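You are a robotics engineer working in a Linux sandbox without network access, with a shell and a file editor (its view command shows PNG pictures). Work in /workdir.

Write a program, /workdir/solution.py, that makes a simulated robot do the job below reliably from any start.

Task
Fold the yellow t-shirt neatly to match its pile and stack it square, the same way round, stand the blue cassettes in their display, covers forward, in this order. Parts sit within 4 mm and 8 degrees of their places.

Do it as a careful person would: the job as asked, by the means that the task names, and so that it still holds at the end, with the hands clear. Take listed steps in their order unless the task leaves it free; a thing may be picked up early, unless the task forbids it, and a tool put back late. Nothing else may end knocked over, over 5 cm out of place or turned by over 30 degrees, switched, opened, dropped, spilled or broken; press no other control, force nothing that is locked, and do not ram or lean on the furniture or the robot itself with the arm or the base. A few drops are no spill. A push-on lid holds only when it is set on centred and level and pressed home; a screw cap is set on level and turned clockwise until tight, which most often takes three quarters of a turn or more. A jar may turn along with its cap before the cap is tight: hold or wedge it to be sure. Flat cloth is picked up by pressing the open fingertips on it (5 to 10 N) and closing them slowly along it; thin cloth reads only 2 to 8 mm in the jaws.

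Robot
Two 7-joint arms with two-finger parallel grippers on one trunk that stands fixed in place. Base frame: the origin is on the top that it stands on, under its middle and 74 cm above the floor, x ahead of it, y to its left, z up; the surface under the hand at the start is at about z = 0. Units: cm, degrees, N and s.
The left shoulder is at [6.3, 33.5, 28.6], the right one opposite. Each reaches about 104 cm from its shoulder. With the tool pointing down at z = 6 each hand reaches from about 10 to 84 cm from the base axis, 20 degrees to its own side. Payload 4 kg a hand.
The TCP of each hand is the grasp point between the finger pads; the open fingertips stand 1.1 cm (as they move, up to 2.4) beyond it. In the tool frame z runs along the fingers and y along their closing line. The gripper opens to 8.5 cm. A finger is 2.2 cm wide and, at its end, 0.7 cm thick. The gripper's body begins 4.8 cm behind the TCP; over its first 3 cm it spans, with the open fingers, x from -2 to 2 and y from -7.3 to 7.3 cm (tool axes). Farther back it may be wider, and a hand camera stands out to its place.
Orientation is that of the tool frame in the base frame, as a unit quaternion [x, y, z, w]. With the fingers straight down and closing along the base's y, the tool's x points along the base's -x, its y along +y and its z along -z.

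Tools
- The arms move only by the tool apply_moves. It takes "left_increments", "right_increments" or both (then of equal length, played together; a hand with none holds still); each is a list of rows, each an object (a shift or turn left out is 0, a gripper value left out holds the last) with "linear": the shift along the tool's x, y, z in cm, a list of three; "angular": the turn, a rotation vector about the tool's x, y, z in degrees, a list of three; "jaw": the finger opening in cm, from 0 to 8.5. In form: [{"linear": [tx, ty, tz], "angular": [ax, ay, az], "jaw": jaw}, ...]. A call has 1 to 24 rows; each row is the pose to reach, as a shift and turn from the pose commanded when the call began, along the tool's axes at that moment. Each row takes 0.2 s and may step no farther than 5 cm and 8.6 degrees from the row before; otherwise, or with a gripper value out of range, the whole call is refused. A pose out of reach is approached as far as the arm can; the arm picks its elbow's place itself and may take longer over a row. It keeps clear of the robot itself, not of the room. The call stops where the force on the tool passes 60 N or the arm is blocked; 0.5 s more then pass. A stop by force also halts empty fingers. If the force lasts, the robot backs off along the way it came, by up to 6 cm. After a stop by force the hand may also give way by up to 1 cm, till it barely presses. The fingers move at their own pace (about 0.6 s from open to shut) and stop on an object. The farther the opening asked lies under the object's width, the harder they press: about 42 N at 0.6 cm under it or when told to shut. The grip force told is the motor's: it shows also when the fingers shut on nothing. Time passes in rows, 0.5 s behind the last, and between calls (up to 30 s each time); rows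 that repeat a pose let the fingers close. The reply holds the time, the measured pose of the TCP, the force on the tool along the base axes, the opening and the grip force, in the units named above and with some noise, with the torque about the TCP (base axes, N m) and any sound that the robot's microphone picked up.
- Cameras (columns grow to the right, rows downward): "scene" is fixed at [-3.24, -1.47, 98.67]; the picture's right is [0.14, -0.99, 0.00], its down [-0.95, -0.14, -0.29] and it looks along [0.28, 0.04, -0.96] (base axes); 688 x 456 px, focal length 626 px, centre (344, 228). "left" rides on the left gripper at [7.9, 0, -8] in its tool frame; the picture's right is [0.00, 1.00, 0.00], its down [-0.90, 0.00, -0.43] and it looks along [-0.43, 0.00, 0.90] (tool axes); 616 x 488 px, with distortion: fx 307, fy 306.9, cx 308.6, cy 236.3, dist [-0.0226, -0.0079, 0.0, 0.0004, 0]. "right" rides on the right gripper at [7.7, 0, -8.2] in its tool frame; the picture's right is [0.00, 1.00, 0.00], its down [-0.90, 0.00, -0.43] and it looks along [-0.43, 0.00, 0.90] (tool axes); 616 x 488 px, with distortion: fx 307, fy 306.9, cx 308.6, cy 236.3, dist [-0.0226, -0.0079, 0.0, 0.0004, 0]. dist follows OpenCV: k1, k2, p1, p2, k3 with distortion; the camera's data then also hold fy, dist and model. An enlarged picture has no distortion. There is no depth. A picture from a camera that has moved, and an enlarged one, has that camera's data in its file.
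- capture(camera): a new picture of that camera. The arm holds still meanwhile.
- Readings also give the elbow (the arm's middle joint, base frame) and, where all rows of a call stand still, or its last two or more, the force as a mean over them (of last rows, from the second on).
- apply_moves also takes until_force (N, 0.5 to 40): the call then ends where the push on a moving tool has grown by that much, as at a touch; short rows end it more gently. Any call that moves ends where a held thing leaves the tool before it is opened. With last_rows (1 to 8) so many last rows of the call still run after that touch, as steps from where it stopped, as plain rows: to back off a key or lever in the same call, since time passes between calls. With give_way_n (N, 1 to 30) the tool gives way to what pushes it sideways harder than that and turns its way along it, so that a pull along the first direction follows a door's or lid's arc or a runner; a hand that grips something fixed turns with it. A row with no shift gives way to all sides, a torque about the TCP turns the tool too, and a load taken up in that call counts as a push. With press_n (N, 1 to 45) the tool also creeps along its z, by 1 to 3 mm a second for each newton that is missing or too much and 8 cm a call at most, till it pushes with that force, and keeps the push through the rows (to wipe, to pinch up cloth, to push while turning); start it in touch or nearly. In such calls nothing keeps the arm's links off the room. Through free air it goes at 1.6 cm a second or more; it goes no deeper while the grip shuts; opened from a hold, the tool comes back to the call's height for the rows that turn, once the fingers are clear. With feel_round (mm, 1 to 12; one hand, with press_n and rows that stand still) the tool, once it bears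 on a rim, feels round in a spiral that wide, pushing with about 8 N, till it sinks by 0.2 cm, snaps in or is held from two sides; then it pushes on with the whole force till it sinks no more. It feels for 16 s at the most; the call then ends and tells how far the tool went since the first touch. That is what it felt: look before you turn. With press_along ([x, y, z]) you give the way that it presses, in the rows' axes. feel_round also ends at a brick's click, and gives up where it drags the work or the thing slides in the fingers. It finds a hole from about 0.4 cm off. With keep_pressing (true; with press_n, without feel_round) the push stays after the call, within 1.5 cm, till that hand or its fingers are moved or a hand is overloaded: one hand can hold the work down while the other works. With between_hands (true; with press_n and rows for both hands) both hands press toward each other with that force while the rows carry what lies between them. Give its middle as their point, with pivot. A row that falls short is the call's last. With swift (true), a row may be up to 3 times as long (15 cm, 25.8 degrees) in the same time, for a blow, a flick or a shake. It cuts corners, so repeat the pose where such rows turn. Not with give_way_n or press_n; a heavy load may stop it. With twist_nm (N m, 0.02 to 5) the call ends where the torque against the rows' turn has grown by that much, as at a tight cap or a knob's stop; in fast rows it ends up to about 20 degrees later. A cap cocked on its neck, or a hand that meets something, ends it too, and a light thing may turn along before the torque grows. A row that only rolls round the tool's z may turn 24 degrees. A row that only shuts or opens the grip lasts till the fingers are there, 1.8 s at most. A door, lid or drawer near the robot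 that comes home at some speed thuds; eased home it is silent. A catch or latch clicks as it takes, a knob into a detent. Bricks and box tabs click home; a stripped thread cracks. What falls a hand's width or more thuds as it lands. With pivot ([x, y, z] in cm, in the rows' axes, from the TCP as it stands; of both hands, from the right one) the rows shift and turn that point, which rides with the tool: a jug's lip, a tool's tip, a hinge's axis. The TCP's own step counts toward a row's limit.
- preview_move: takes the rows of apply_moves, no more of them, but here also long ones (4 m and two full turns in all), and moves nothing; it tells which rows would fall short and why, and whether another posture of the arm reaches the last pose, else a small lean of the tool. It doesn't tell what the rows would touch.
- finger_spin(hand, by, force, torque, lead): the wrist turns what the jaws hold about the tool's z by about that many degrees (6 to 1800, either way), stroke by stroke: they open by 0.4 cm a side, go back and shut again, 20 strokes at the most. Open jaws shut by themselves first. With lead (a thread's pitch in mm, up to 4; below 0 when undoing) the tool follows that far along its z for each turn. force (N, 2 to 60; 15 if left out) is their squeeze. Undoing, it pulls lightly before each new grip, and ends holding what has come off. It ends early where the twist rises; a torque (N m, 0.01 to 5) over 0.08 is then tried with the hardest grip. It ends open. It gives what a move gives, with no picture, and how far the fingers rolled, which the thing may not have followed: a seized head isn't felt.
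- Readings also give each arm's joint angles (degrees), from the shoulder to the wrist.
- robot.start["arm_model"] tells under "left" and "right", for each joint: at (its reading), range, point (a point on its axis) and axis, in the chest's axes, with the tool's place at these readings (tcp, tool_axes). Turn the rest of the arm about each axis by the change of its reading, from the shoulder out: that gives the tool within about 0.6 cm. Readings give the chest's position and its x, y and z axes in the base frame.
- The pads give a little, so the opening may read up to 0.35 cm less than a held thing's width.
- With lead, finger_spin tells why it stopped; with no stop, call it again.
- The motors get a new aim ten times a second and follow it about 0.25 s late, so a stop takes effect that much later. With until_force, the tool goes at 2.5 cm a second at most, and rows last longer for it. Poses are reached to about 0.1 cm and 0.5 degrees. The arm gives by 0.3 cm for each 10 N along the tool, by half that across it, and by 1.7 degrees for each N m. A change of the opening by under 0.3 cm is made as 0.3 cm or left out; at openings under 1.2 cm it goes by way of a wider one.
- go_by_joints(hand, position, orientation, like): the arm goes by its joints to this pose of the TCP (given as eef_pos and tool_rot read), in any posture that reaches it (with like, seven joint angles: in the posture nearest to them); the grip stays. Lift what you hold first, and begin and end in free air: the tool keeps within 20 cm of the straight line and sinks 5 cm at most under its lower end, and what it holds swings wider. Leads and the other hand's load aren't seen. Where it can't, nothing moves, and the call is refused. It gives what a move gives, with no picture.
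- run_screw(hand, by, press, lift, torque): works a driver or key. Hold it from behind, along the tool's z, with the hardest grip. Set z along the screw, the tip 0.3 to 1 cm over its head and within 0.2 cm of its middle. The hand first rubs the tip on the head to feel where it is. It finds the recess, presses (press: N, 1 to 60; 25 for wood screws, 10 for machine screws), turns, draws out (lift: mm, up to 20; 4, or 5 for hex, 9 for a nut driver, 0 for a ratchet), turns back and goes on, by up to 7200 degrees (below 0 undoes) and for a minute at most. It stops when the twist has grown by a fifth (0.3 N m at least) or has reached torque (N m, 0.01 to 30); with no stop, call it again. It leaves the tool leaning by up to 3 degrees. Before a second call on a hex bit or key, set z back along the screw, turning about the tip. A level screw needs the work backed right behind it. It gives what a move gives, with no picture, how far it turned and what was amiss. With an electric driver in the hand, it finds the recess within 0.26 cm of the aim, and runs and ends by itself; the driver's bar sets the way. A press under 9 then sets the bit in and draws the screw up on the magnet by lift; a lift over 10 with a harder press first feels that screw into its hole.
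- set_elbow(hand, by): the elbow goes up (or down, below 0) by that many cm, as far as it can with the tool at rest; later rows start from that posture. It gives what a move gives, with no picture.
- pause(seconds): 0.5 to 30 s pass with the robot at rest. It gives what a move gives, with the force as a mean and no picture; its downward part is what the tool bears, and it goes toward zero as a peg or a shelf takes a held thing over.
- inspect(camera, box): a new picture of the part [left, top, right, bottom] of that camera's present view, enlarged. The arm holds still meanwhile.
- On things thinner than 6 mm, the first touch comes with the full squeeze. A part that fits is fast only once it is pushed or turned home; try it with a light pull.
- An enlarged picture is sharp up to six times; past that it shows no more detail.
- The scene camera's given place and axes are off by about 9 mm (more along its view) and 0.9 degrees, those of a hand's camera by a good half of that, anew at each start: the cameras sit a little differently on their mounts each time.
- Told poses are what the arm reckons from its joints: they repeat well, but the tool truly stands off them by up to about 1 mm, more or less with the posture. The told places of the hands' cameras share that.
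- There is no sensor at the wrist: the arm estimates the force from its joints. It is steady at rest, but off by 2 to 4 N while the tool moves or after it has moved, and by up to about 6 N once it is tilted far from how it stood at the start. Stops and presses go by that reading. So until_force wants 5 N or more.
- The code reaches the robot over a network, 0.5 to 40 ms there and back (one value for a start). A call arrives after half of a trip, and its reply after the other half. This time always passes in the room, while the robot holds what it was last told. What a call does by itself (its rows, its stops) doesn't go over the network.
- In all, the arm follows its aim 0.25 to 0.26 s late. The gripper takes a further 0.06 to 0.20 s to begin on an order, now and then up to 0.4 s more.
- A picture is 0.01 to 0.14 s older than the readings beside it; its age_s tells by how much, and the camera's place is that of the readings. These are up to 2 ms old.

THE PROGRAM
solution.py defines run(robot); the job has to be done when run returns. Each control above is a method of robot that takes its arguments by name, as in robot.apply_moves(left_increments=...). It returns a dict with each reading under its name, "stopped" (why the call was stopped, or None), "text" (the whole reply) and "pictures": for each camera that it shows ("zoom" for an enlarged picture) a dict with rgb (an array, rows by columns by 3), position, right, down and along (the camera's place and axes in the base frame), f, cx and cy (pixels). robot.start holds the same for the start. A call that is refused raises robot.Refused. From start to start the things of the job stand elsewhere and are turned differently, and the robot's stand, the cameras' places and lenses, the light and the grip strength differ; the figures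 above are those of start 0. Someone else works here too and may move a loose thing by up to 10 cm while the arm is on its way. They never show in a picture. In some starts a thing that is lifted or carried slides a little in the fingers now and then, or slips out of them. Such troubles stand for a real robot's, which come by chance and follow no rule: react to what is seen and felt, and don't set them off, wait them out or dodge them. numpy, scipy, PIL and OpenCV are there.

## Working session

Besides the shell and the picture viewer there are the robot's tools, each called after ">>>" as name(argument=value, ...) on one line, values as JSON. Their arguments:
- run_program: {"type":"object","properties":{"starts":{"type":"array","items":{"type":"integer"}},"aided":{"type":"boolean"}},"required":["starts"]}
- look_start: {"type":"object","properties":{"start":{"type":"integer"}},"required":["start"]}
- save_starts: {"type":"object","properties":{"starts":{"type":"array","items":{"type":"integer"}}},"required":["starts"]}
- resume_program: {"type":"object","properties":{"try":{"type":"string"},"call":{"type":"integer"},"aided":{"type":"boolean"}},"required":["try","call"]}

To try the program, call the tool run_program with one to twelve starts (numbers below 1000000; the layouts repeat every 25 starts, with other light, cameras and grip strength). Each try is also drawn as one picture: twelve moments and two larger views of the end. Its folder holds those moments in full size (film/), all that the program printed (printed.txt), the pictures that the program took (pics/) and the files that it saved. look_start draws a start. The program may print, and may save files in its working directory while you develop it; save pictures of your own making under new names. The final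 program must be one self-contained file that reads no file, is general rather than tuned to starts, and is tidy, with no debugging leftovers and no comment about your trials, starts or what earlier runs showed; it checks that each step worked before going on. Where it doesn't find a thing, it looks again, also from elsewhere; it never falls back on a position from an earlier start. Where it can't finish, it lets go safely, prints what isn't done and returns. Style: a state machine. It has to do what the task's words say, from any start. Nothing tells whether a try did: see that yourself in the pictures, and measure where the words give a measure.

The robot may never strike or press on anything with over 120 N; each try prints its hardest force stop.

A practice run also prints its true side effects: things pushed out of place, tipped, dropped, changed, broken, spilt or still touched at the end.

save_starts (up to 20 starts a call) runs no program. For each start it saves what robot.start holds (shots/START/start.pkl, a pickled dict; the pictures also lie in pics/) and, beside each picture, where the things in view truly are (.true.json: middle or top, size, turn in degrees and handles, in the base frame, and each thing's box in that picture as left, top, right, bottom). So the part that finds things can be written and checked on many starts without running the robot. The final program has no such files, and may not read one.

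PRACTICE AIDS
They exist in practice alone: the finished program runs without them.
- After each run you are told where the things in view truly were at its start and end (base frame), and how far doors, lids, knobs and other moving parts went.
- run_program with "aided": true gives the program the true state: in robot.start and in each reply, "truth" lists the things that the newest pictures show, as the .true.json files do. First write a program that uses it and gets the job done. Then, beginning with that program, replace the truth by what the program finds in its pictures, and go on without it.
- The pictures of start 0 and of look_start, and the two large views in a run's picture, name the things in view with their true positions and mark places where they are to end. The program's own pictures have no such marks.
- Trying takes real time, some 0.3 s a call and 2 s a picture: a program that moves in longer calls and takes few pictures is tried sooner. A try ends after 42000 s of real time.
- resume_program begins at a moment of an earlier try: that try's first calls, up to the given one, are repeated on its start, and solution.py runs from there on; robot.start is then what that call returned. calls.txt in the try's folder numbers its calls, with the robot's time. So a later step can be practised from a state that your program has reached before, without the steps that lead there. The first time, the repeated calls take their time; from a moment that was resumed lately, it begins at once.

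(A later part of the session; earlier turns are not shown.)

```bash
cd /workdir/dev; cat core.py cam.py
```

```text
import itertools
import math
from collections import Counter, namedtuple

import cv2
import numpy as np
from scipy.optimize import least_squares
from scipy.spatial.transform import Rotation

HANDS = ("left", "right")
SHOULDER = {"left": np.array([6.0, 33.0, 28.6]), "right": np.array([6.0, -33.0, 28.6])}
UPPER_ARM, FOREARM, WRIST_TO_TIP = 42.1, 31.4, 33.4
TIP = 2.4                       # shut fingertips beyond the TCP
TOOL_DOWN = np.diag([1.0, -1.0, -1.0])
CAMERA = np.array([7.9, 0, 10.4])       # the left hand's camera in the frame of the fingertips
FREE_VIEW = 8                   # the middle of its view above the fingers lies so many degrees behind their line


def unit(angle):
    return np.array([math.cos(math.radians(angle)), math.sin(math.radians(angle))])


def heading(v):
    return math.degrees(math.atan2(v[1], v[0]))


def nearest_turn(angle, to, period=360):
    return to + (angle - to + period / 2) % period - period / 2


def norm(v):
    return float(np.linalg.norm(v))


def frame(place, yaw=0.0, pitch=0.0, roll=0.0):
    """A 4 x 4 pose: turned about z, then about its own y, then about its own x."""
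    matrix = np.eye(4)
    matrix[:3, :3] = Rotation.from_euler("ZYX", [yaw, pitch, roll], degrees=True).as_matrix()
    matrix[:3, 3] = place
    return matrix


def shifted(change):
    """The 4 x 4 pose of a shift and a rotation vector."""
    matrix = np.eye(4)
    matrix[:3, :3] = Rotation.from_rotvec(change[3:], degrees=True).as_matrix()
    matrix[:3, 3] = change[:3]
    return matrix


def difference(a, b):
    """The shift and the rotation vector that lead from frame a to frame b, in a's axes."""
    matrix = np.linalg.inv(a) @ b
    return np.concatenate([matrix[:3, 3], Rotation.from_matrix(matrix[:3, :3]).as_rotvec(degrees=True)])


def pose(xy, z, cam, lean=(0, 0)):
    """A hand pose: the place of the shut fingertips, the heading of the camera's side of the
    hand, and the way in which the fingers lean from straight down (degrees, along x and y)."""
    return np.array([xy[0], xy[1], z, cam, lean[0], lean[1]], float)


def tool_frames(poses):
    """The TCP positions and tool axes of an array of hand poses."""
    poses = np.atleast_2d(poses)
    zero = np.zeros(len(poses))
    lean = Rotation.from_rotvec(np.column_stack([poses[:, 5], -poses[:, 4], zero]), degrees=True)
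    spin = Rotation.from_rotvec(np.column_stack([zero, zero, poses[:, 3]]), degrees=True)
    axes = (lean * spin).as_matrix() @ TOOL_DOWN
    return poses[:, :3] - TIP * axes[:, :, 2], axes


def hand_frame(hand_pose):
    """A hand pose as a frame at the fingertips: x toward the camera's side, z up the fingers."""
    matrix = frame(hand_pose[:3])
    matrix[:3, :3] = tool_frames(hand_pose)[1][0] @ TOOL_DOWN
    return matrix


def frame_pose(matrix, cam):
    """The hand pose of such a frame, with the heading nearest to `cam`."""
    along = -matrix[:3, 2]
    lean = along[:2] / max(norm(along[:2]), 1e-9) * math.degrees(math.acos(np.clip(-along[2], -1, 1)))
    upright = Rotation.from_rotvec([-lean[1], lean[0], 0], degrees=True).as_matrix() @ matrix[:3, :3]
    return pose(matrix[:2, 3], matrix[2, 3], nearest_turn(heading(upright[:, 0]), cam), lean)


def up(hand_pose, by):
    return hand_pose + [0, 0, by, 0, 0, 0]


def back(hand_pose, by):
    """The pose drawn back along the fingers."""
    return frame_pose(hand_frame(hand_pose) @ frame([0, 0, by]), hand_pose[3])


def sight(point, distance, cam, slant=0):
    """The hand pose whose camera has the point in the middle of its free view, looking down with that slant."""
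    hand_pose = pose((0, 0), 0, cam, (FREE_VIEW + slant) * unit(cam))
    line = np.append(math.sin(math.radians(slant)) * unit(cam), -math.cos(math.radians(slant)))
    hand_pose[:3] = point - distance * line - hand_frame(hand_pose)[:3, :3] @ CAMERA
    return hand_pose


def azimuth(hand, xy):
    return heading(np.asarray(xy[:2]) - SHOULDER[hand][:2])


def in_reach(hand, tips, leans):
    """Whether the elbow and the wrist stay well inside their ranges, with the elbow up."""
    angle = np.radians(np.linalg.norm(leans, axis=-1, keepdims=True))
    along = np.concatenate([np.radians(leans) * np.sinc(angle / np.pi), -np.cos(angle)], axis=-1)
    wrist = tips - WRIST_TO_TIP * along - SHOULDER[hand]
    span = np.linalg.norm(wrist, axis=-1)
    flat = np.linalg.norm(wrist[..., :2], axis=-1)
    bend = np.arccos(np.clip((span ** 2 + FOREARM ** 2 - UPPER_ARM ** 2) / (2 * span * FOREARM), -1, 1))
    slope = np.arctan2(wrist[..., 2], flat) - bend
    forearm = np.concatenate([wrist[..., :2] * (np.cos(slope) / flat)[..., None], np.sin(slope)[..., None]], axis=-1)
    return (span > 26.3) & (span < 71.5) & (flat > 16) & ((forearm * along).sum(-1) > math.cos(math.radians(108)))


def leaned(hand, poses, way=None):
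    """The poses, leaned as little as the arm needs: toward or from its base, or along `way`."""
    poses = np.array(np.atleast_2d(poses))
    if way is None:
        way = poses[:, :2] - SHOULDER[hand][:2]
        way = way / np.linalg.norm(way, axis=1, keepdims=True)
    amounts = np.array(sorted(range(-60, 61), key=abs), float)
    leans = poses[:, None, 4:] + amounts[None, :, None] * np.atleast_2d(way)[:, None, :]
    first = in_reach(hand, poses[:, None, :3], leans).argmax(axis=1)
    poses[:, 4:] = leans[np.arange(len(poses)), first]
    return poses


class Arms:
    """Moves the two hands along paths of poses given in the base frame."""

    def __init__(self, robot):
        self.robot = robot
        self.reading = dict(robot.start)
        self.at = {}
        for hand in HANDS:
            self.at[hand] = pose((0, 0), 0, azimuth(hand, self.reading[hand + "_eef_pos"]))
            self.at[hand] = self.measured(hand)

    def measured(self, hand):
        matrix = frame(self.reading[hand + "_eef_pos"])
        matrix[:3, :3] = Rotation.from_quat(self.reading[hand + "_tool_rot"]).as_matrix() @ TOOL_DOWN
        return frame_pose(matrix @ frame([0, 0, -TIP]), self.at[hand][3])

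    def width(self, hand):
        return self.reading[hand + "_grip_width"]

    def play(self, rows, **options):
        """Plays rows of (pose, jaw) for one hand or both. False if the move ended early."""
        count = max(len(r) for r in rows.values())
        rows = {h: r + [(r[-1][0], None)] * (count - len(r)) for h, r in rows.items()}
        first = 0
        while first < count:
            last = first + 1
            while last < min(count, first + 24) and all(abs(r[last][0][3] - self.at[h][3]) < 150 for h, r in rows.items()):
                last += 1
            increments = {}
            for hand, r in rows.items():
                tcps, axes = tool_frames([self.at[hand]] + [p for p, _ in r[first:last]])
                shifts = (tcps[1:] - tcps[0]) @ axes[0]
                turns = Rotation.from_matrix(axes[0].T @ axes[1:]).as_rotvec(degrees=True)
                increments[hand + "_increments"] = [
                    dict(linear=s.tolist(), angular=t.tolist(), **({} if jaw is None else {"jaw": float(jaw)}))
                    for s, t, (_, jaw) in zip(shifts, turns, r[first:last])]
            self.reading.update(self.robot.apply_moves(**increments, **options))
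            early = bool(self.reading["stopped"])
            for hand, r in rows.items():
                self.at[hand] = r[last - 1][0].copy()
                now = self.measured(hand)
                off, turned = norm(now[:3] - self.at[hand][:3]), norm(now[3:] - self.at[hand][3:])
                if early or "press_n" in options or off > 0.35 or turned > 2:
                    self.at[hand] = now
                early = early or ("press_n" not in options and (off > 1.5 or turned > 6))
            if early:
                return False
            first = last
        return True

    def rows(self, paths, step=4.7, start=None):
        """Cuts the straight legs through the waypoints into rows that the hands play together."""
        legs = max(len(p) for p in paths.values())
        steps = np.broadcast_to(step, legs)
        share = np.linspace(0, 1, 13)[1:, None]
        dense, cost = {}, 0
        for hand, path in paths.items():
            points = [(start or self.at)[hand]] + list(path) + [path[-1]] * (legs - len(path))
            line = np.vstack([a + (b - a) * share for a, b in zip(points, points[1:])])
            dense[hand] = np.vstack([points[0], leaned(hand, line)])
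            tcps, axes = tool_frames(dense[hand])
            shift = np.linalg.norm(np.diff(tcps, axis=0), axis=1) / np.repeat(steps, len(share))
            turn = np.degrees(Rotation.from_matrix(axes[:-1].transpose(0, 2, 1) @ axes[1:]).magnitude()) / 8.2
            cost = np.maximum(cost, np.maximum(shift, turn))
        total = np.concatenate([[0], np.cumsum(cost + 1e-6)])
        marks = np.linspace(0, total[-1], max(1, math.ceil(total[-1])) + 1)[1:]
        return {hand: [(np.array([np.interp(m, total, column) for column in line.T]), None) for m in marks]
                for hand, line in dense.items()}

    def go(self, paths, step=4.7, jaw=None, **options):
        rows = self.rows(paths, step)
        return self.play({h: [(p, jaw) for p, _ in r] for h, r in rows.items()}, **options)

    def repost(self, hand, goal):
        """Goes to the pose by the joints, ending with the elbow up."""
        goal = leaned(hand, goal)[0]
        tcp, axes = tool_frames(goal)
        turn = azimuth(hand, goal)
        side = -1 if hand == "left" else 1
        self.reading.update(self.robot.go_by_joints(
            hand=hand, position=tcp[0].tolist(), orientation=Rotation.from_matrix(axes[0]).as_quat().tolist(),
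            like=[side * turn, 20, 0, 100, 0, 60, side * (goal[3] - turn)]))
        self.at[hand] = goal
        self.at[hand] = self.measured(hand)

    def picture(self, mount):
        """A new picture from the left hand's camera."""
        reply = self.robot.capture(camera="left")
        self.reading.update(reply)
        return Picture(reply["pictures"]["left"], mount)


# ---------------------------------------------------------------- pictures

TABLE_TINT = (-0.2, 0.08)       # log red / green and log green / blue of the table under white light
FINGER_SLOPE = 0.03             # the fingers fill a hand's picture below this slope from its axis


class Picture:
    """A hand camera's picture, undistorted and white-balanced; `mount` corrects the camera's told place."""

    def __init__(self, data, mount):
        self.lens = np.array([[data["f"], 0, data["cx"]], [0, data.get("fy", data["f"]), data["cy"]], [0, 0, 1.0]])
        self.rgb = cv2.undistort(np.ascontiguousarray(data["rgb"]), self.lens, np.array(data.get("dist", [0] * 5), float))
        self.told = np.eye(4)
        self.told[:3] = np.column_stack([data["right"], data["down"], data["along"], data["position"]])
        self.place = self.told @ mount
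        self.grey = cv2.cvtColor(self.rgb, cv2.COLOR_RGB2GRAY).astype(np.float32)
        self.shade = np.log(cv2.GaussianBlur(self.grey, (0, 0), 0.7) + 20)
        red, green, blue = cv2.split(np.log(cv2.GaussianBlur(self.rgb, (0, 0), 0.8).astype(np.float32) + 8))
        self.red, self.warm = red - green, green - blue
        table = (self.red < -0.03) & (self.warm > 0.03) & (green > 4.2)
        self.table_shade = np.median(self.shade[table]) if table.any() else 5.0
        if table.mean() > 0.01:
            self.red += TABLE_TINT[0] - np.median(self.red[table])
            self.warm += TABLE_TINT[1] - np.median(self.warm[table])
        self.clear = np.zeros(self.grey.shape, np.uint8)
        self.clear[8:int(data["cy"] + FINGER_SLOPE * data["f"]), 12:-12] = 1

    def matrix(self, thing, place=None):
        return self.lens @ (np.linalg.inv(self.place if place is None else place) @ thing)[:3]

    def pixels(self, thing, points, place=None):
        """Where points given in the frame `thing` show."""
        matrix = self.matrix(thing, place)
        seen = np.asarray(points, float) @ matrix[:, :3].T + matrix[:, 3]
        return seen[..., :2] / np.maximum(seen[..., 2:], 1e-2)

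    def values(self, image, thing, points):
        return cv2.remap(image, self.pixels(thing, points)[None].astype(np.float32), None, cv2.INTER_LINEAR)[0]

    def covered(self, thing, corners):
        """The mask of the convex body with these corners."""
        hull = cv2.convexHull(np.clip(self.pixels(thing, corners), -3000, 3000).round().astype(np.int32))
        return cv2.fillConvexPoly(np.zeros_like(self.clear), hull, 1)

    def on_level(self, pixel, z):
        """The point at which a pixel's ray comes to the height z."""
        ray = self.place[:3, :3] @ np.linalg.solve(self.lens, [*pixel, 1])
        return self.place[:3, 3] + ray * (z - self.place[2, 3]) / ray[2]

    def view(self, image, plane, half, cell):
        """The image laid on the x-y plane of a frame: rows go along x, columns along y."""
        rows, columns = 2 * np.round(np.divide(half, cell)).astype(int) + 1
        cells = np.array([[0, cell, -cell * (rows // 2)], [cell, 0, -cell * (columns // 2)], [0, 0, 0], [0, 0, 1]])
        return cv2.warpPerspective(image, self.matrix(plane) @ cells, (int(columns), int(rows)),
                                   flags=cv2.INTER_LINEAR | cv2.WARP_INVERSE_MAP)


Line = namedtuple("Line", "x y z half axis sign")       # a level edge; it gets brighter along sign * axis


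def rectangle(x, y, z, half_x, half_y, sign):
    """The lines of a level rectangle that is brighter (1) or darker (-1) than what lies round it."""
    return ([Line(x + side * half_x, y, z, half_y * 0.85, 0, -side * sign) for side in (-1, 1)]
            + [Line(x, y + side * half_y, z, half_x * 0.85, 1, -side * sign) for side in (-1, 1)])


def search(picture, lines, guesses, half, cell=0.15, keep=1):
    """Slides a pattern of lines up to `half` along the x and y of each guessed frame.
    Returns the `keep` best (score, frame) for each guess, the best of all first."""
    margin = np.array([max(abs(line[k]) + line.half * (line.axis != k) for line in lines) for k in (0, 1)]) + 2 * cell
    inner = np.round(np.divide(half, cell)).astype(int)
    weights = np.sqrt([line.half for line in lines])
    found = []
    for guess in guesses:
        slopes, score = {}, 0
        for z in {line.z for line in lines}:
            view, clear = (picture.view(image, guess @ frame([0, 0, z]), half + margin, cell)
                           for image in (picture.shade, picture.clear))
            slope = [cv2.Sobel(view, -1, axis, 1 - axis) * clear for axis in (0, 1)]
            slopes[z] = slope / np.sqrt(slope[0] ** 2 + slope[1] ** 2 + 0.3)
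        for line, weight in zip(lines, weights / weights.sum()):
            count = 2 * int(line.half / cell) + 1
            mean = cv2.blur(slopes[line.z][line.axis], (1, count) if line.axis else (count, 1))
            row, column = np.array(mean.shape) // 2 - inner + np.round(np.divide(line[:2], cell)).astype(int)
            score = score + weight * np.clip(line.sign * mean[row:, column:][:2 * inner[0] + 1, :2 * inner[1] + 1], -0.2, 1)
        for _ in range(keep):
            peak = np.unravel_index(score.argmax(), score.shape)
            found.append((float(score[peak]), guess @ frame([*(peak - inner) * cell, 0])))
            cv2.circle(score, (int(peak[1]), int(peak[0])), int(1.5 / cell), -9, -1)
    return sorted(found, key=lambda pair: -pair[0])


def edge_samples(lines):
    """Points along the lines, each with its line's direction and the way across it to the brighter side."""
    return np.array([(line[:3] + s * np.eye(3)[1 - line.axis], np.eye(3)[1 - line.axis], line.sign * np.eye(3)[line.axis])
                     for line in lines for s in np.linspace(-line.half, line.half, 6 + int(1.5 * line.half))])


def edges_near(picture, thing, samples, reach):
    """For each sample, the picture's edge within `reach` pixels: its place, its normal, whether there is one."""
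    points, along, across = samples.transpose(1, 0, 2)
    at = picture.pixels(thing, points)
    normal = (picture.pixels(thing, points + 0.1 * along) - at)[:, ::-1] * [1, -1]
    normal *= np.sign((normal * (picture.pixels(thing, points + 0.1 * across) - at)).sum(1, keepdims=True))
    normal /= np.linalg.norm(normal, axis=1, keepdims=True) + 1e-9
    steps = np.arange(-reach - 1, reach + 1.1, 0.5)
    grid = at[:, None] + steps[:, None] * normal[:, None]
    profile = np.mean([cv2.remap(picture.grey, (grid + side * normal[:, None, ::-1] * [1, -1]).astype(np.float32), None,
                                 cv2.INTER_LINEAR) for side in (-1, 0, 1)], axis=0)
    slope = profile[:, 3:] - profile[:, :-3]
    peak = slope[:, 1:-1].argmax(axis=1) + 1
    before, top, after = (slope[np.arange(len(at)), peak + k] for k in (-1, 0, 1))
    there = (top > 0.05 * (profile.mean(axis=1) + 20)) & (top >= before) & (top >= after)
    offset = steps[peak] + 0.75 + 0.25 * (before - after) / np.minimum(before - 2 * top + after, -1e-6)
    return at + offset[:, None] * normal, normal, there & (picture.values(picture.clear, thing, points) > 0)


def fit_edges(views, thing, slack, mount_slack=np.zeros(6), reaches=(4, 3, 2, 2)):
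    """Moves a thing, by about `slack` along and about its own axes, till its edges lie on those of the pictures.
    A view is a picture, the samples of the edges, and where the thing seems to be in it.
    Returns the thing's frame, the camera's mount, and the share of the samples in sight that met an edge."""
    pictures, samples, seeming = zip(*views)
    slack = np.concatenate([slack, mount_slack])
    free = np.flatnonzero(slack)
    mount = np.linalg.inv(pictures[0].told) @ pictures[0].place
    values = np.zeros(len(free))

    def solution(values):
        change = np.zeros(12)
        change[free] = values * slack[free]
        return thing @ shifted(change[:6]), mount @ shifted(change[6:])

    def misses(values):
        moved, mounted = solution(values)
        return np.concatenate([((p.pixels(moved, s[there, 0], p.told @ mounted) - at[there]) * normal[there]).sum(1)
                               for p, s, (at, normal, there) in zip(pictures, samples, edges)] + [0.3 * values])

    for reach in reaches:
        edges = [edges_near(*view, reach) for view in zip(pictures, seeming, samples)]
        values = least_squares(misses, values, loss="soft_l1" if reach == reaches[0] else "cauchy",
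                               f_scale=0.5, max_nfev=15).x
        moved, mounted = solution(values)
        seeming = [p.place @ np.linalg.inv(p.told @ mounted) @ moved for p in pictures]
    in_sight = sum(p.values(p.clear, where, s[:, 0]).sum() for p, where, s in zip(pictures, seeming, samples))
    return moved, mounted, (abs(misses(values)[:-len(free)]) < 0.9).sum() / max(in_sight, 12)


def fit(picture, samples, thing, slack, reaches=(4, 3, 2, 2)):
    """The same in one picture: the thing's frame and the share met."""
    return fit_edges([(picture, samples, thing)], thing, slack, reaches=reaches)[::2]
```

```bash
cd /workdir/dev; cat cloth.py job0.py job1.py dbg.py
```

```text
# ---------------------------------------------------------------- the t-shirt and its pile
# A shirt's frame lies in the middle of its hem, or of its folded end, with x toward the collar.

CELL = 0.2                      # of a map of the cloth
BODY_WIDTH, BODY_LENGTH = 31.2, 44.5
PILE_TOP = 5.1

Cloth = namedtuple("Cloth", "points outline printed whole")
Corner = namedtuple("Corner", "place outward angle index")
Panel = namedtuple("Panel", "frame width length flaw")


def local(thing, points):
    return (np.asarray(points) - thing[:2, 3]) @ thing[:2, :2]


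def on(thing, x, y):
    return thing[:2, 3] + thing[:2, :2] @ [x, y]


def see_cloth(pictures, middle, half):
    """The largest piece of yellow cloth within `half` of `middle`, mapped at that height; or None."""
    warm = red = seen = 0
    for picture in pictures:
        layers = [picture.view(image, frame(middle), half, CELL) for image in (picture.warm, picture.red, picture.clear)]
        warm, red, seen = (np.where(seen, old, new) for old, new in zip((warm, red, seen), layers))
    places = np.array(middle[:2]) + CELL * (np.moveaxis(np.indices(seen.shape), 0, -1) - np.array(seen.shape) // 2)
    yellow = ((warm + 0.5 * red > 0.42) & (warm > 0.25) & (red > -0.05) & (seen > 0)).astype(np.uint8)
    yellow = cv2.morphologyEx(cv2.morphologyEx(yellow, cv2.MORPH_CLOSE, np.ones((3, 3))), cv2.MORPH_OPEN, np.ones((3, 3)))
    outline = max(cv2.findContours(yellow, cv2.RETR_EXTERNAL, cv2.CHAIN_APPROX_NONE)[0], key=cv2.contourArea, default=None)
    if outline is None or cv2.contourArea(outline) * CELL ** 2 < 25:
        return None
    mask = cv2.drawContours(np.zeros_like(yellow), [outline], 0, 1, -1)
    inner = cv2.erode(mask, np.ones((7, 7))) > 0
    printed = inner & (red - warm > np.median((red - warm)[mask > 0]) + 0.13) & (red > np.median(red[mask > 0]) + 0.05)
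    whole = not (cv2.dilate(mask, np.ones((7, 7))) > seen).any()
    return Cloth(places[mask > 0], places[outline[:, 0, 1], outline[:, 0, 0]], places[printed], whole)


def corners(cloth, reach=2.2):
    """The jutting corners of the outline, each with the heading in which it points."""
    count, line = int(reach / CELL), cloth.outline
    before, after = (np.roll(line, shift, axis=0) - line for shift in (count, -count))
    turning = np.sign(cv2.contourArea(line.astype(np.float32), True))
    angle = np.degrees(np.arctan2(turning * (after[:, 0] * before[:, 1] - after[:, 1] * before[:, 0]),
                                  (before * after).sum(axis=1))) % 360 + 1e-6 * np.arange(len(line))
    sharpest = np.min([np.roll(angle, shift) for shift in range(-count, count + 1)], axis=0)
    return [Corner(line[k], heading(-before[k] / norm(before[k]) - after[k] / norm(after[k])), angle[k], k)
            for k in np.flatnonzero((angle <= sharpest) & (angle < 145))]


def find_hem(cloth):
    """The frame and the length of the edge that is most like the hem, or None:
    straight between two square corners, as long as the body is wide, and far from the print."""
    best, line = (8, None), cloth.outline
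    for first, second in itertools.permutations(corners(cloth, 3), 2):
        chord = second.place - first.place
        between = np.roll(line, -first.index, axis=0)[:(second.index - first.index) % len(line) + 1]
        hem = frame([*(first.place + second.place) / 2, 0], heading(chord) + 90)
        hem = hem if np.median(local(hem, cloth.points)[:, 0]) > 0 else hem @ TURNED
        bow = abs(local(hem, between)[:, 0]).max()
        cost = abs(norm(chord) - BODY_WIDTH + 0.7) + 2 * bow + (abs(first.angle - 90) + abs(second.angle - 90)) / 40
        cost += 3 * ((local(hem, cloth.printed)[:, 0] < 9).sum() * CELL ** 2 > 5)
        if cost < best[0]:
            best = cost, (hem, norm(chord))
    note('hem', round(best[0], 1))
    return best[1]


def fit_panel(cloth, yaw, reach):
    """The part of the cloth that has two straight sides for `reach` from the end at which it begins along yaw.
    Its flaw is the most that these sides stray from two parallel lines."""
    for _ in range(3):
        axes = frame([0, 0, 0], yaw)
        along, across = local(axes, cloth.points).T
        stations = np.percentile(along, 0.5) + np.arange(3, reach)
        sides = np.array([[pick(across[abs(along - min(s, along.max())) < CELL]) for s in stations] for pick in (np.min, np.max)])
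        half = len(stations) // 2
        yaw += math.degrees(math.atan(np.median(sides[:, half:2 * half] - sides[:, :half]) / half))
    right, left = np.median(sides, axis=1)
    middle = (left + right) / 2
    end = np.median([along[abs(across - middle - k * (left - right) / 12) < CELL].min(initial=99) for k in range(-5, 6)])
    return Panel(axes @ frame([end, middle, 0]), left - right + CELL, along.max() - end + CELL,
                 abs(sides - [[right], [left]]).max())


def face_up(cloth, hem):
    """Whether the side with the print is on top at the hem: the broad lettering then lies before the round logo."""
    along, across = local(hem, cloth.printed).T
    if len(along) * CELL ** 2 < 6:
        return False
    aside = abs(across - np.median(across))
    broad = (aside > 4.6) & (aside < 8.5)
    note('face', len(along) * CELL ** 2, broad.sum() * CELL ** 2, np.median(along[broad]) if broad.any() else 0, np.median(along[aside < 3]))
    return broad.sum() * CELL ** 2 > 1.5 and np.median(along[broad]) < np.percentile(along[aside < 3], 55)


def find_packet(cloth):
    """The panel of a folded shirt. Its print lies nearer to the folded end than to the collar."""
    middle, _, angle = cv2.minAreaRect(cloth.outline.astype(np.float32))
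    if len(cloth.printed) * CELL ** 2 < 15:
        return None
    return fit_panel(cloth, nearest_turn(angle, heading(middle - cloth.printed.mean(axis=0)), 90), 17)


def both(middle, line, half, z, cams, lean=(0, 0), inward=(0, 0)):
    """The poses of two hands on a line that runs from the right one to the left one; `cams` count from that line."""
    return {hand: pose(np.add(middle, side * half * unit(line)), z, line + cam, np.subtract(lean, side * tilt * unit(line)))
            for hand, side, cam, tilt in zip(HANDS, (1, -1), cams, inward)}


def paths(*stops):
    return {hand: [stop[hand] for stop in stops] for hand in stops[0]}


# ---------------------------------------------------------------- the job

class Trouble(Exception):
    """A step did not work; the state machine lets go and looks again."""


PARKED = pose((40, -52), 28, -30)       # the right hand while the left one works alone
FREE_SPOTS = [(37, 1), (37, 7), (37, 13)]       # bare table beside the display
CALIBRATION_VIEWS = [(0, 23, -180, 15), (-6, 24, -200, 0), (-7, 24, -90, 0), (0, 22, -90, 25), (9, 23, -90, 0), (4, 21, -30, 0)]
WAITING = pose((30, -20), 24, 60)       # the right hand while the left one looks at the shirt
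SHIRT_VIEWS = [((37, 16, 0), 52, 0, 2), ((16, 16, 0), 55, 0, -20), ((48, 16, 0), 50, 0, 12)]
PILE_VIEWS = [(29, 55), (38, 55), (22, 55)]
TABLE_MAP = (29, 16, 0.4), (34, 56)
WORK_AREA = (29.5, 17, 0.4), (19.5, 24)         # where both hands can pinch cloth
SPREAD = frame([12, 11.5, 0], 10)               # the spread shirt
STRIP = frame([30.5, 37, 0], -90)               # the shirt while its sides are folded
FOLDED_WIDTH, FOLDED_LENGTH = 17.8, 21.8        # between the lines at which the shirt is pinched to fold it
STAND_VIEWS = [(30, -19), (30, -4), (30, -34), (14, -19), (44, -19), (37, 10)]


class Job:
    """The state machine. Each state is a method that returns the next state, or None at the end."""

    def __init__(self, robot):
        self.robot, self.arms = robot, Arms(robot)
        self.mount, self.calibrated = np.eye(4), False
        self.stand, self.filled, self.seated = frame([22, -20, 0]), [], set()
        self.cassette = self.held = None
        self.pile = self.cloth = self.panel = self.face = None
        self.free_spots = itertools.cycle(FREE_SPOTS)
        self.visits = Counter()
        self.undone = ["the t-shirt is not stacked", "the cassettes are not all in the display"]
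        self.recovery = None

    def run(self):
        state = self.prepare
        while state:
            self.visits[state.__name__] += 1
            if self.visits[state.__name__] > 12 or self.arms.reading["t"] > TMAX: state = self.finish
            note('STATE', state.__name__)
            try:
                state = state()
            except (Trouble, self.robot.Refused) as trouble:
                print(f"{state.__name__}: {trouble}")
                note('TROUBLE', trouble)
                state = self.recovery if state != self.recovery else None
        print("Not done: " + "; ".join(self.undone) if self.undone else "Done.")

    # ---- shared steps

    def move(self, paths, step=4.7, **options):
        if not self.arms.go(paths, step, **options):
            raise Trouble(self.arms.reading["stopped"] or "a hand fell short of its goal")

    def left(self, *path, **options):
        self.move({"left": list(path)}, **options)

    def touch(self, goal, force=6, step=0.5):
        """Moves the left hand toward the goal till it touches something. True if it did."""
        return not self.arms.go({"left": [goal]}, step, until_force=force)

    def jaw(self, opening):
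        self.arms.play({"left": [(self.arms.at["left"], opening)] * 2})
        return self.arms.width("left")

    def travel(self, goal, height, **options):
        """Takes the left hand to the goal, crossing over at `height` or above."""
        at = self.arms.at["left"]
        self.left(up(at, max(0, height - at[2])), up(goal, max(0, height - goal[2])), goal, **options)

    def look(self, point, distance, cam, slant=0, jaw=8.5):
        if self.arms.at["left"][2] < 14:
            self.left(up(self.arms.at["left"], 16 - self.arms.at["left"][2]))
        self.arms.go({"left": [sight(np.array(point, float), distance, cam, slant)]}, jaw=jaw)
        return self.arms.picture(self.mount)

    def hand(self):
        return hand_frame(self.arms.measured("left"))

    # ---- getting ready

    def prepare(self):
        """Brings both arms into the posture with the elbow up."""
        waiting = [("right", PARKED), ("left", pose((30, 10), 32, -30))]
        for hand, goal in waiting:
            try:
                self.arms.repost(hand, goal)
            except self.robot.Refused:
                if len(waiting) < 4:
                    waiting.append((hand, goal))
        self.recovery = self.let_go
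        self.calibrate()
        return self.survey_pile

    def calibrate(self):
        """Finds the stand, and from views of it from several sides how the left camera truly sits."""
        samples = edge_samples(stand_lines([]))
        for x, y in STAND_VIEWS:
            picture = self.look((x, y, 6), 34, -90)
            first = find_stand(picture, [], (-1.5, 0, 1.5))
            if first is None:
                continue
            views = [(picture, samples, first)]
            for aside, distance, cam, slant in CALIBRATION_VIEWS:
                picture = self.look((*first[:2, 3] + aside * unit(cam + 90), 5.5), distance, cam, slant)
                views.append((picture, samples, find_stand(picture, [], (-1.5, 0, 1.5))))
            views = [view for view in views if view[2] is not None]
            stand, mount, met = fit_edges(views, levelled(first), [2, 2, 0, 0, 0, 3], np.ones(6))
            note('calibrated', len(views), met, difference(np.eye(4), mount), difference(np.eye(4), stand))
            if len(views) > 3 and met > 0.75:
                self.stand, self.mount, self.calibrated = stand, mount, True
                return

    # ---- handling cloth

    def pinch(self, goals, over=1.5):
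        """Presses the open fingertips on the cloth and shuts them along it."""
        goals = {hand: leaned(hand, goal, unit(goal[3]))[0] for hand, goal in goals.items()}
        self.move({hand: [up(self.arms.at[hand], max(0, 18 - self.arms.at[hand][2])), up(goal, 17), up(goal, over)]
                   for hand, goal in goals.items()}, jaw=4)
        self.arms.play({hand: [(self.arms.at[hand], jaw) for jaw in [None] * 7 + [2.9, 1.8, 0.8, 0]] for hand in goals}, press_n=7)
        self.check_hold(goals)

    def check_hold(self, hands):
        if not all(self.holds_cloth(hand) for hand in hands):
            raise Trouble("a hand does not hold the cloth")

    def holds_cloth(self, hand):
        return 0.07 < self.arms.width(hand) < 2.2

    def carry(self, *stops, **options):
        self.move(paths(*stops), **options)
        self.check_hold(stops[0])

    def lay(self, *stops, step=3.6):
        """Trails the cloth along the stops, lets go at the last one and draws the fingers out."""
        rows = self.arms.rows(paths(*stops), step)
        ends = {hand: row[-1][0] for hand, row in rows.items()}
        away = self.arms.rows({hand: [back(end, 7)] for hand, end in ends.items()}, 3.5, ends)
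        if not self.arms.play({hand: rows[hand] + [(end, None), (end, 2.5)] + away[hand] for hand, end in ends.items()}):
            raise Trouble(self.arms.reading["stopped"] or "a hand fell short of its goal")

    def withdraw(self):
        """Takes the right hand out of the view, while the left one rises."""
        left, right = (self.arms.at[hand] for hand in HANDS)
        self.arms.go({"left": [up(left, max(0, 22 - left[2])), pose(0.5 * (left[:2] + (34, 24)), max(left[2], 34), left[3] / 2)],
                      "right": [up(right, max(0, 20 - right[2])), WAITING]}, jaw=4)

    def see_shirt(self, area=TABLE_MAP):
        """Maps the shirt on the table, from as many views as that takes."""
        pictures, cloth = [], None
        pile = [(x, y, z) for x in (-1.5, self.pile.length + 1.5) for y in (-11, 11) for z in (0, PILE_TOP + 0.5)]
        for view in SHIRT_VIEWS:
            picture = self.look(*view)
            picture.clear &= 1 - picture.covered(self.pile.frame, pile)
            pictures.append(picture)
            cloth = see_cloth(pictures, *area)
            if cloth and cloth.whole:
                break
        if cloth is None:
            raise Trouble("the t-shirt is not to be seen")
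        self.pictures = pictures
        return cloth

    def see_pile(self, height):
        """The panel of the pile as it shows from straight above, or None."""
        for place in ([] if self.pile is None else [on(self.pile.frame, self.pile.length / 2, 0)]) + PILE_VIEWS:
            middle = (*place, height)
            cloth = see_cloth([self.look(middle, 45, 0)], middle, (20, 18))
            panel = cloth and cloth.whole and find_packet(cloth)
            note('pile', panel and (difference(np.eye(4), panel.frame)[[0, 1, 5]], np.array(panel[1:])))
            if panel:
                return panel
        return None

    def let_go(self):
        """After a trouble: trails what is still held over the middle of the table and lets go."""
        holding = [hand for hand in HANDS if self.holds_cloth(hand)]
        if len(holding) == 2:
            self.arms.play({"left": [(self.arms.at["left"], 4)] * 2})
            holding.remove("left")
        for hand in HANDS:
            if hand not in holding:
                at = self.arms.at[hand]
                self.arms.go({hand: [up(at, max(0, 20 - at[2])), WAITING if hand == "right" else pose((36, 46), 36, 0)]}, jaw=4)
        for hand in holding:
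            at = self.arms.at[hand]
            cam = -20 if hand == "left" else 60
            way = [up(at, max(0, 45 - at[2])), pose((42, 26), 45, cam), pose((38, 22), 36, cam), pose((30, 0), 4, cam)]
            self.lay(*({hand: stop} for stop in way))
        return self.survey_shirt

    # ---- the t-shirt

    def survey_pile(self):
        self.pile = self.see_pile(PILE_TOP - 1.5)
        if self.pile is None:
            raise Trouble("the pile is not to be seen")
        return self.survey_shirt

    def survey_shirt(self):
        """Sees how far the shirt is spread, and picks the step that takes it further."""
        self.withdraw()
        self.cloth = self.see_shirt()
        found = find_hem(self.cloth)
        if found is None:
            self.face = None
            return self.open_shirt
        hem, width = found
        self.face = face_up(self.cloth, hem) if self.face is None else self.face
        body = fit_panel(self.cloth, heading(hem[:2, 0]), 23)
        along, across = local(body.frame, self.cloth.points).T
        note('body', self.face, difference(np.eye(4), body.frame)[[0, 1, 5]], np.array(body[1:]), across.min(), across.max())
        if abs(body.width - BODY_WIDTH) < 2 and body.flaw < 1.5 and along.max() > 35 and min(across.max(), -across.min()) > 18.5:
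            self.face = len(self.cloth.printed) * CELL ** 2 > 20
            if self.face and (abs(difference(SPREAD, body.frame)) < [5, 7, 1, 1, 1, 20]).all():
                self.panel = body
                return self.fold_first_side
        self.panel = Panel(hem, width, 0, 0)
        return self.spread_shirt

    def open_shirt(self):
        """Takes the shirt by the corners that lie farthest apart, its cuffs, stretches it and lays it down."""
        def rank(corner, other):
            return norm(corner.place - other) - 0.03 * corner.angle

        found = corners(see_cloth(self.pictures, *WORK_AREA))
        pair = max(itertools.combinations(found, 2), key=lambda c: rank(c[0], c[1].place) - 0.03 * c[1].angle)
        first = min(pair, key=lambda corner: corner.place[1])
        grip = pose(first.place - 1.7 * unit(first.outward), 0, nearest_turn(first.outward, -40))
        self.pinch({"right": grip})
        self.carry({"right": pose(first.place, 4, grip[3])}, {"right": pose((38, 0), 9, -50)}, step=3.5)
        second = max(corners(self.see_shirt(WORK_AREA)), key=lambda corner: rank(corner, self.arms.at["right"][:2]))
        self.pinch({"left": pose(second.place - 1.7 * unit(second.outward), 0, -22)})
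        middle, line, cams = np.array([30, 5]), 165, (-180, -180)
        self.carry({"left": up(self.arms.at["left"], 12), "right": pose((42, 0), 14, -35)}, both(middle, line, 22, 32, cams))
        self.arms.go(paths(both(middle, line, 28, 32, cams)), 0.5, until_force=5)
        self.check_hold(HANDS)
        half = norm(self.arms.at["left"][:2] - self.arms.at["right"][:2]) / 2 - 0.7
        self.lay(*(both(middle + way * unit(73), line, span, z, cams)
                   for way, span, z in ((8, half, 25), (18, half - 1.5, 16), (26, 19, 8), (30, 16, 2.5))))
        self.face = None
        return self.survey_shirt

    def spread_shirt(self):
        """Lifts the shirt by the corners of its hem, so that the print will be on top,
        and drags it in over the table's edge."""
        hem, half, cams = self.panel.frame, self.panel.width / 2 - 0.8, (-180, 0)
        line = nearest_turn(heading(hem[:2, 0]) + (90 if self.face else -90), 80)
        turning = not -35 < line < 195
        line = nearest_turn(line + 180 * turning, 80)
        self.pinch(both(on(hem, 0.8, 0), line, half, 0, cams))
        axis = heading(SPREAD[:2, 0])
        lift = [both(np.clip(on(hem, 6, 0), (22, 10), (48, 24)), line, half, 22, cams)]
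        if turning and not self.face:
            self.carry(*lift, both((33, 31), 165, half, 44, cams))
            self.lay(both((32, 29), 165, half, 28, cams), both((30, 14), 165, half, 10, cams),
                     both((28, 5), 165, half - 0.5, 1, cams, (0, -20)))
            self.face = True
            return self.survey_shirt
        self.carry(*lift, both((39, 17), 0.65 * line + 0.35 * (axis + 90), half, 38, cams),
                   both((45, 19), 0.3 * line + 0.7 * (axis + 90), half, 42, cams),
                   *(both(on(SPREAD, way, 0), axis + 90, half, z, cams) for way, z in ((43, 40), (45, 22))))
        self.lay(*(both(on(SPREAD, way, 0), axis + 90, half - slack, z, cams, (-lean, 0))
                   for way, slack, z, lean in ((36, 0, 6, 0), (12, 0, 3, 0), (2, 0, 2, 22), (0, 0.5, 0.8, 26))))
        self.face = not turning
        return self.survey_shirt

    def fold_first_side(self):
        """Lifts the shirt along the line of its right fold, and drags it in over the table's edge with that side under."""
        fold = self.panel.frame @ frame([1.6, -FOLDED_WIDTH / 2 - 0.7, 0])
        half, cams = min(18.5, (48 - fold[0, 3]) / fold[0, 0] / 2), (-180, 0)
        line = heading(fold[:2, 0]) + 180
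        self.pinch(both(on(fold, half, 0), line, half, 0, cams))
        y = STRIP[1, 3] - 1.6 - half
        self.carry(both(on(fold, half, 7), line, half, 14, cams), both(on(fold, half + 3, 14), line - 5, half, 30, cams),
                   both((48, y), 125, half, 31, cams), both((57, y), 90, half, 29, cams), both((57, y), 90, half, 19, cams))
        self.lay(*(both((x, y), 90, half - slack, z, cams, (-lean, 0))
                   for x, slack, z, lean in ((46, 0, 16, 0), (36, 0, 11, 0), (27, 0, 4, 20), (23, 0.3, 0.8, 28))))
        return self.survey_strip

    def survey_strip(self):
        """Measures the shirt after a fold along its length."""
        self.withdraw()
        self.cloth = self.see_shirt()
        self.panel = strip = fit_panel(self.cloth, heading(STRIP[:2, 0]), 23)
        right, left = np.percentile(local(strip.frame, self.cloth.outline)[:, 1], (0, 100)) * [-1, 1] - strip.width / 2
        note('strip', difference(np.eye(4), strip.frame)[[0, 1, 5]], np.array(strip[1:]), right, left)
        if strip.flaw > 1.8 or right > 1.8 or abs(strip.length - BODY_LENGTH) > 3 or strip.width < FOLDED_WIDTH - 2:
            raise Trouble("the fold is not neat")
        return self.stack_shirt if strip.width < FOLDED_WIDTH + 2 and left < 1.8 else self.fold_second_side

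    def fold_second_side(self):
        """Lifts the shirt along the line of its left fold, and lays it back with that side under."""
        half, cams = 18.2, (-180, 0)
        fold = self.panel.frame @ frame([1.6 + half, FOLDED_WIDTH - self.panel.width / 2, 0])
        line, outward = heading(fold[:2, 0]) + 180, fold[:2, 1]
        self.pinch(both(on(fold, 0, 0), line, half, 0, cams))
        self.lay(*(both(on(fold, 0, way), line, half - slack, z, cams, lean * outward) for way, slack, z, lean in (
            (-4, 0, 7, 0), (-11, 0, 13, 0), (-9.5, 0, 12, 0), (-4.5, 0, 5, 20), (-1.6, 0.3, 1, 28))), step=3)
        return self.survey_strip

    def stack_shirt(self):
        """Lifts the strip across its middle, so that it doubles, and lays it on the pile with the collar on top."""
        cross = self.panel.frame @ frame([self.panel.length - FOLDED_LENGTH, 0, 0])
        half, cams, inward = self.panel.width / 2 - 1.6, (-180, -180), (0, 22)
        line, pile = nearest_turn(heading(cross[:2, 0]) - 90, 180), self.pile.frame
        across, away = nearest_turn(heading(pile[:2, 0]) - 90, 90), -pile[:2, 0]
        self.pinch(both(on(cross, 0, 0), line, half, 0, cams, inward=(0, 15)), over=2)
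        self.carry(both(on(cross, 0, 0), line, half, 14, cams, inward=(0, 15)),
                   both(on(cross, -6, 0), line - 5, half, 30, cams, inward=(0, 15)),
                   both((28, 42), (line + across) / 2, half, 31, cams, (-12, 0), (0, 18)),
                   both(on(pile, 24, 0), across, half, 29, cams, -27 * away, inward))
        self.lay(*(both(on(pile, way, 0), across, half, PILE_TOP + z, cams, lean * away, inward) for way, z, lean in (
            (23, 21, -27), (12, 11.5, -3), (4, 4.4, 20), (1.2, 1.7, 30))), step=3)
        return self.survey_stack

    def survey_stack(self):
        """Compares the outline of the stack with that of the pile before."""
        self.withdraw()
        stack = self.see_pile(PILE_TOP + 0.5)
        note('stack', stack and difference(self.pile.frame, stack.frame)[[0, 1, 5]])
        self.undone.pop(0)
        return self.finish


import pickle, time
np.set_printoptions(precision=2, suppress=True, linewidth=200)
T0, COUNT, LOG, NOW = time.time(), Counter(), open('log.txt', 'w'), ['start']
def note(*a):
    if a[0] == 'STATE': NOW[0] = a[1]
    print(*a, file=LOG, flush=True)
_play, _picture = Arms.play, Arms.picture
def play(self, rows, **o):
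    ok = _play(self, rows, **o); L = self.reading; COUNT['calls'] += 1
    note('  .', 't', L['t'], 'real %.0f' % (time.time() - T0), *[f"{h[0]} {np.round(self.measured(h), 1).tolist()} w{L[h + '_grip_width']}" for h in rows], (L['stopped'] or '')[:90], '' if ok else 'EARLY',
         *[l[:140] for l in L['text'].split('\n') if l and not l.startswith(('left_', 'right_', 'chest', 't:', 'left joints allow', 'right joints allow', 'taken', 'stopped'))])
    return ok
def picture(self, mount):
    p = _picture(self, mount); COUNT['pic'] += 1; name = '%02d_%s' % (COUNT['pic'], NOW[0])
    pickle.dump((dict(self.reading['pictures']['left']), self.reading.get('truth'), mount, {h: self.measured(h) for h in HANDS}), open(name + '.pkl', 'wb'))
    note('  pic', name)
    return p
Arms.play, Arms.picture = play, picture
TMAX = 300
_carry = Job.carry
def carry(self, *a, **o):
    _carry(self, *a, **o)
    if len(a) > 1 and len(a[0]) == 2:
        r = self.robot.capture(camera='scene'); COUNT['pic'] += 1
        pickle.dump((dict(r['pictures']['scene']), r.get('truth')), open('%02d_%s_scene.pk' % (COUNT['pic'], NOW[0]), 'wb'))
Job.carry = carry
```

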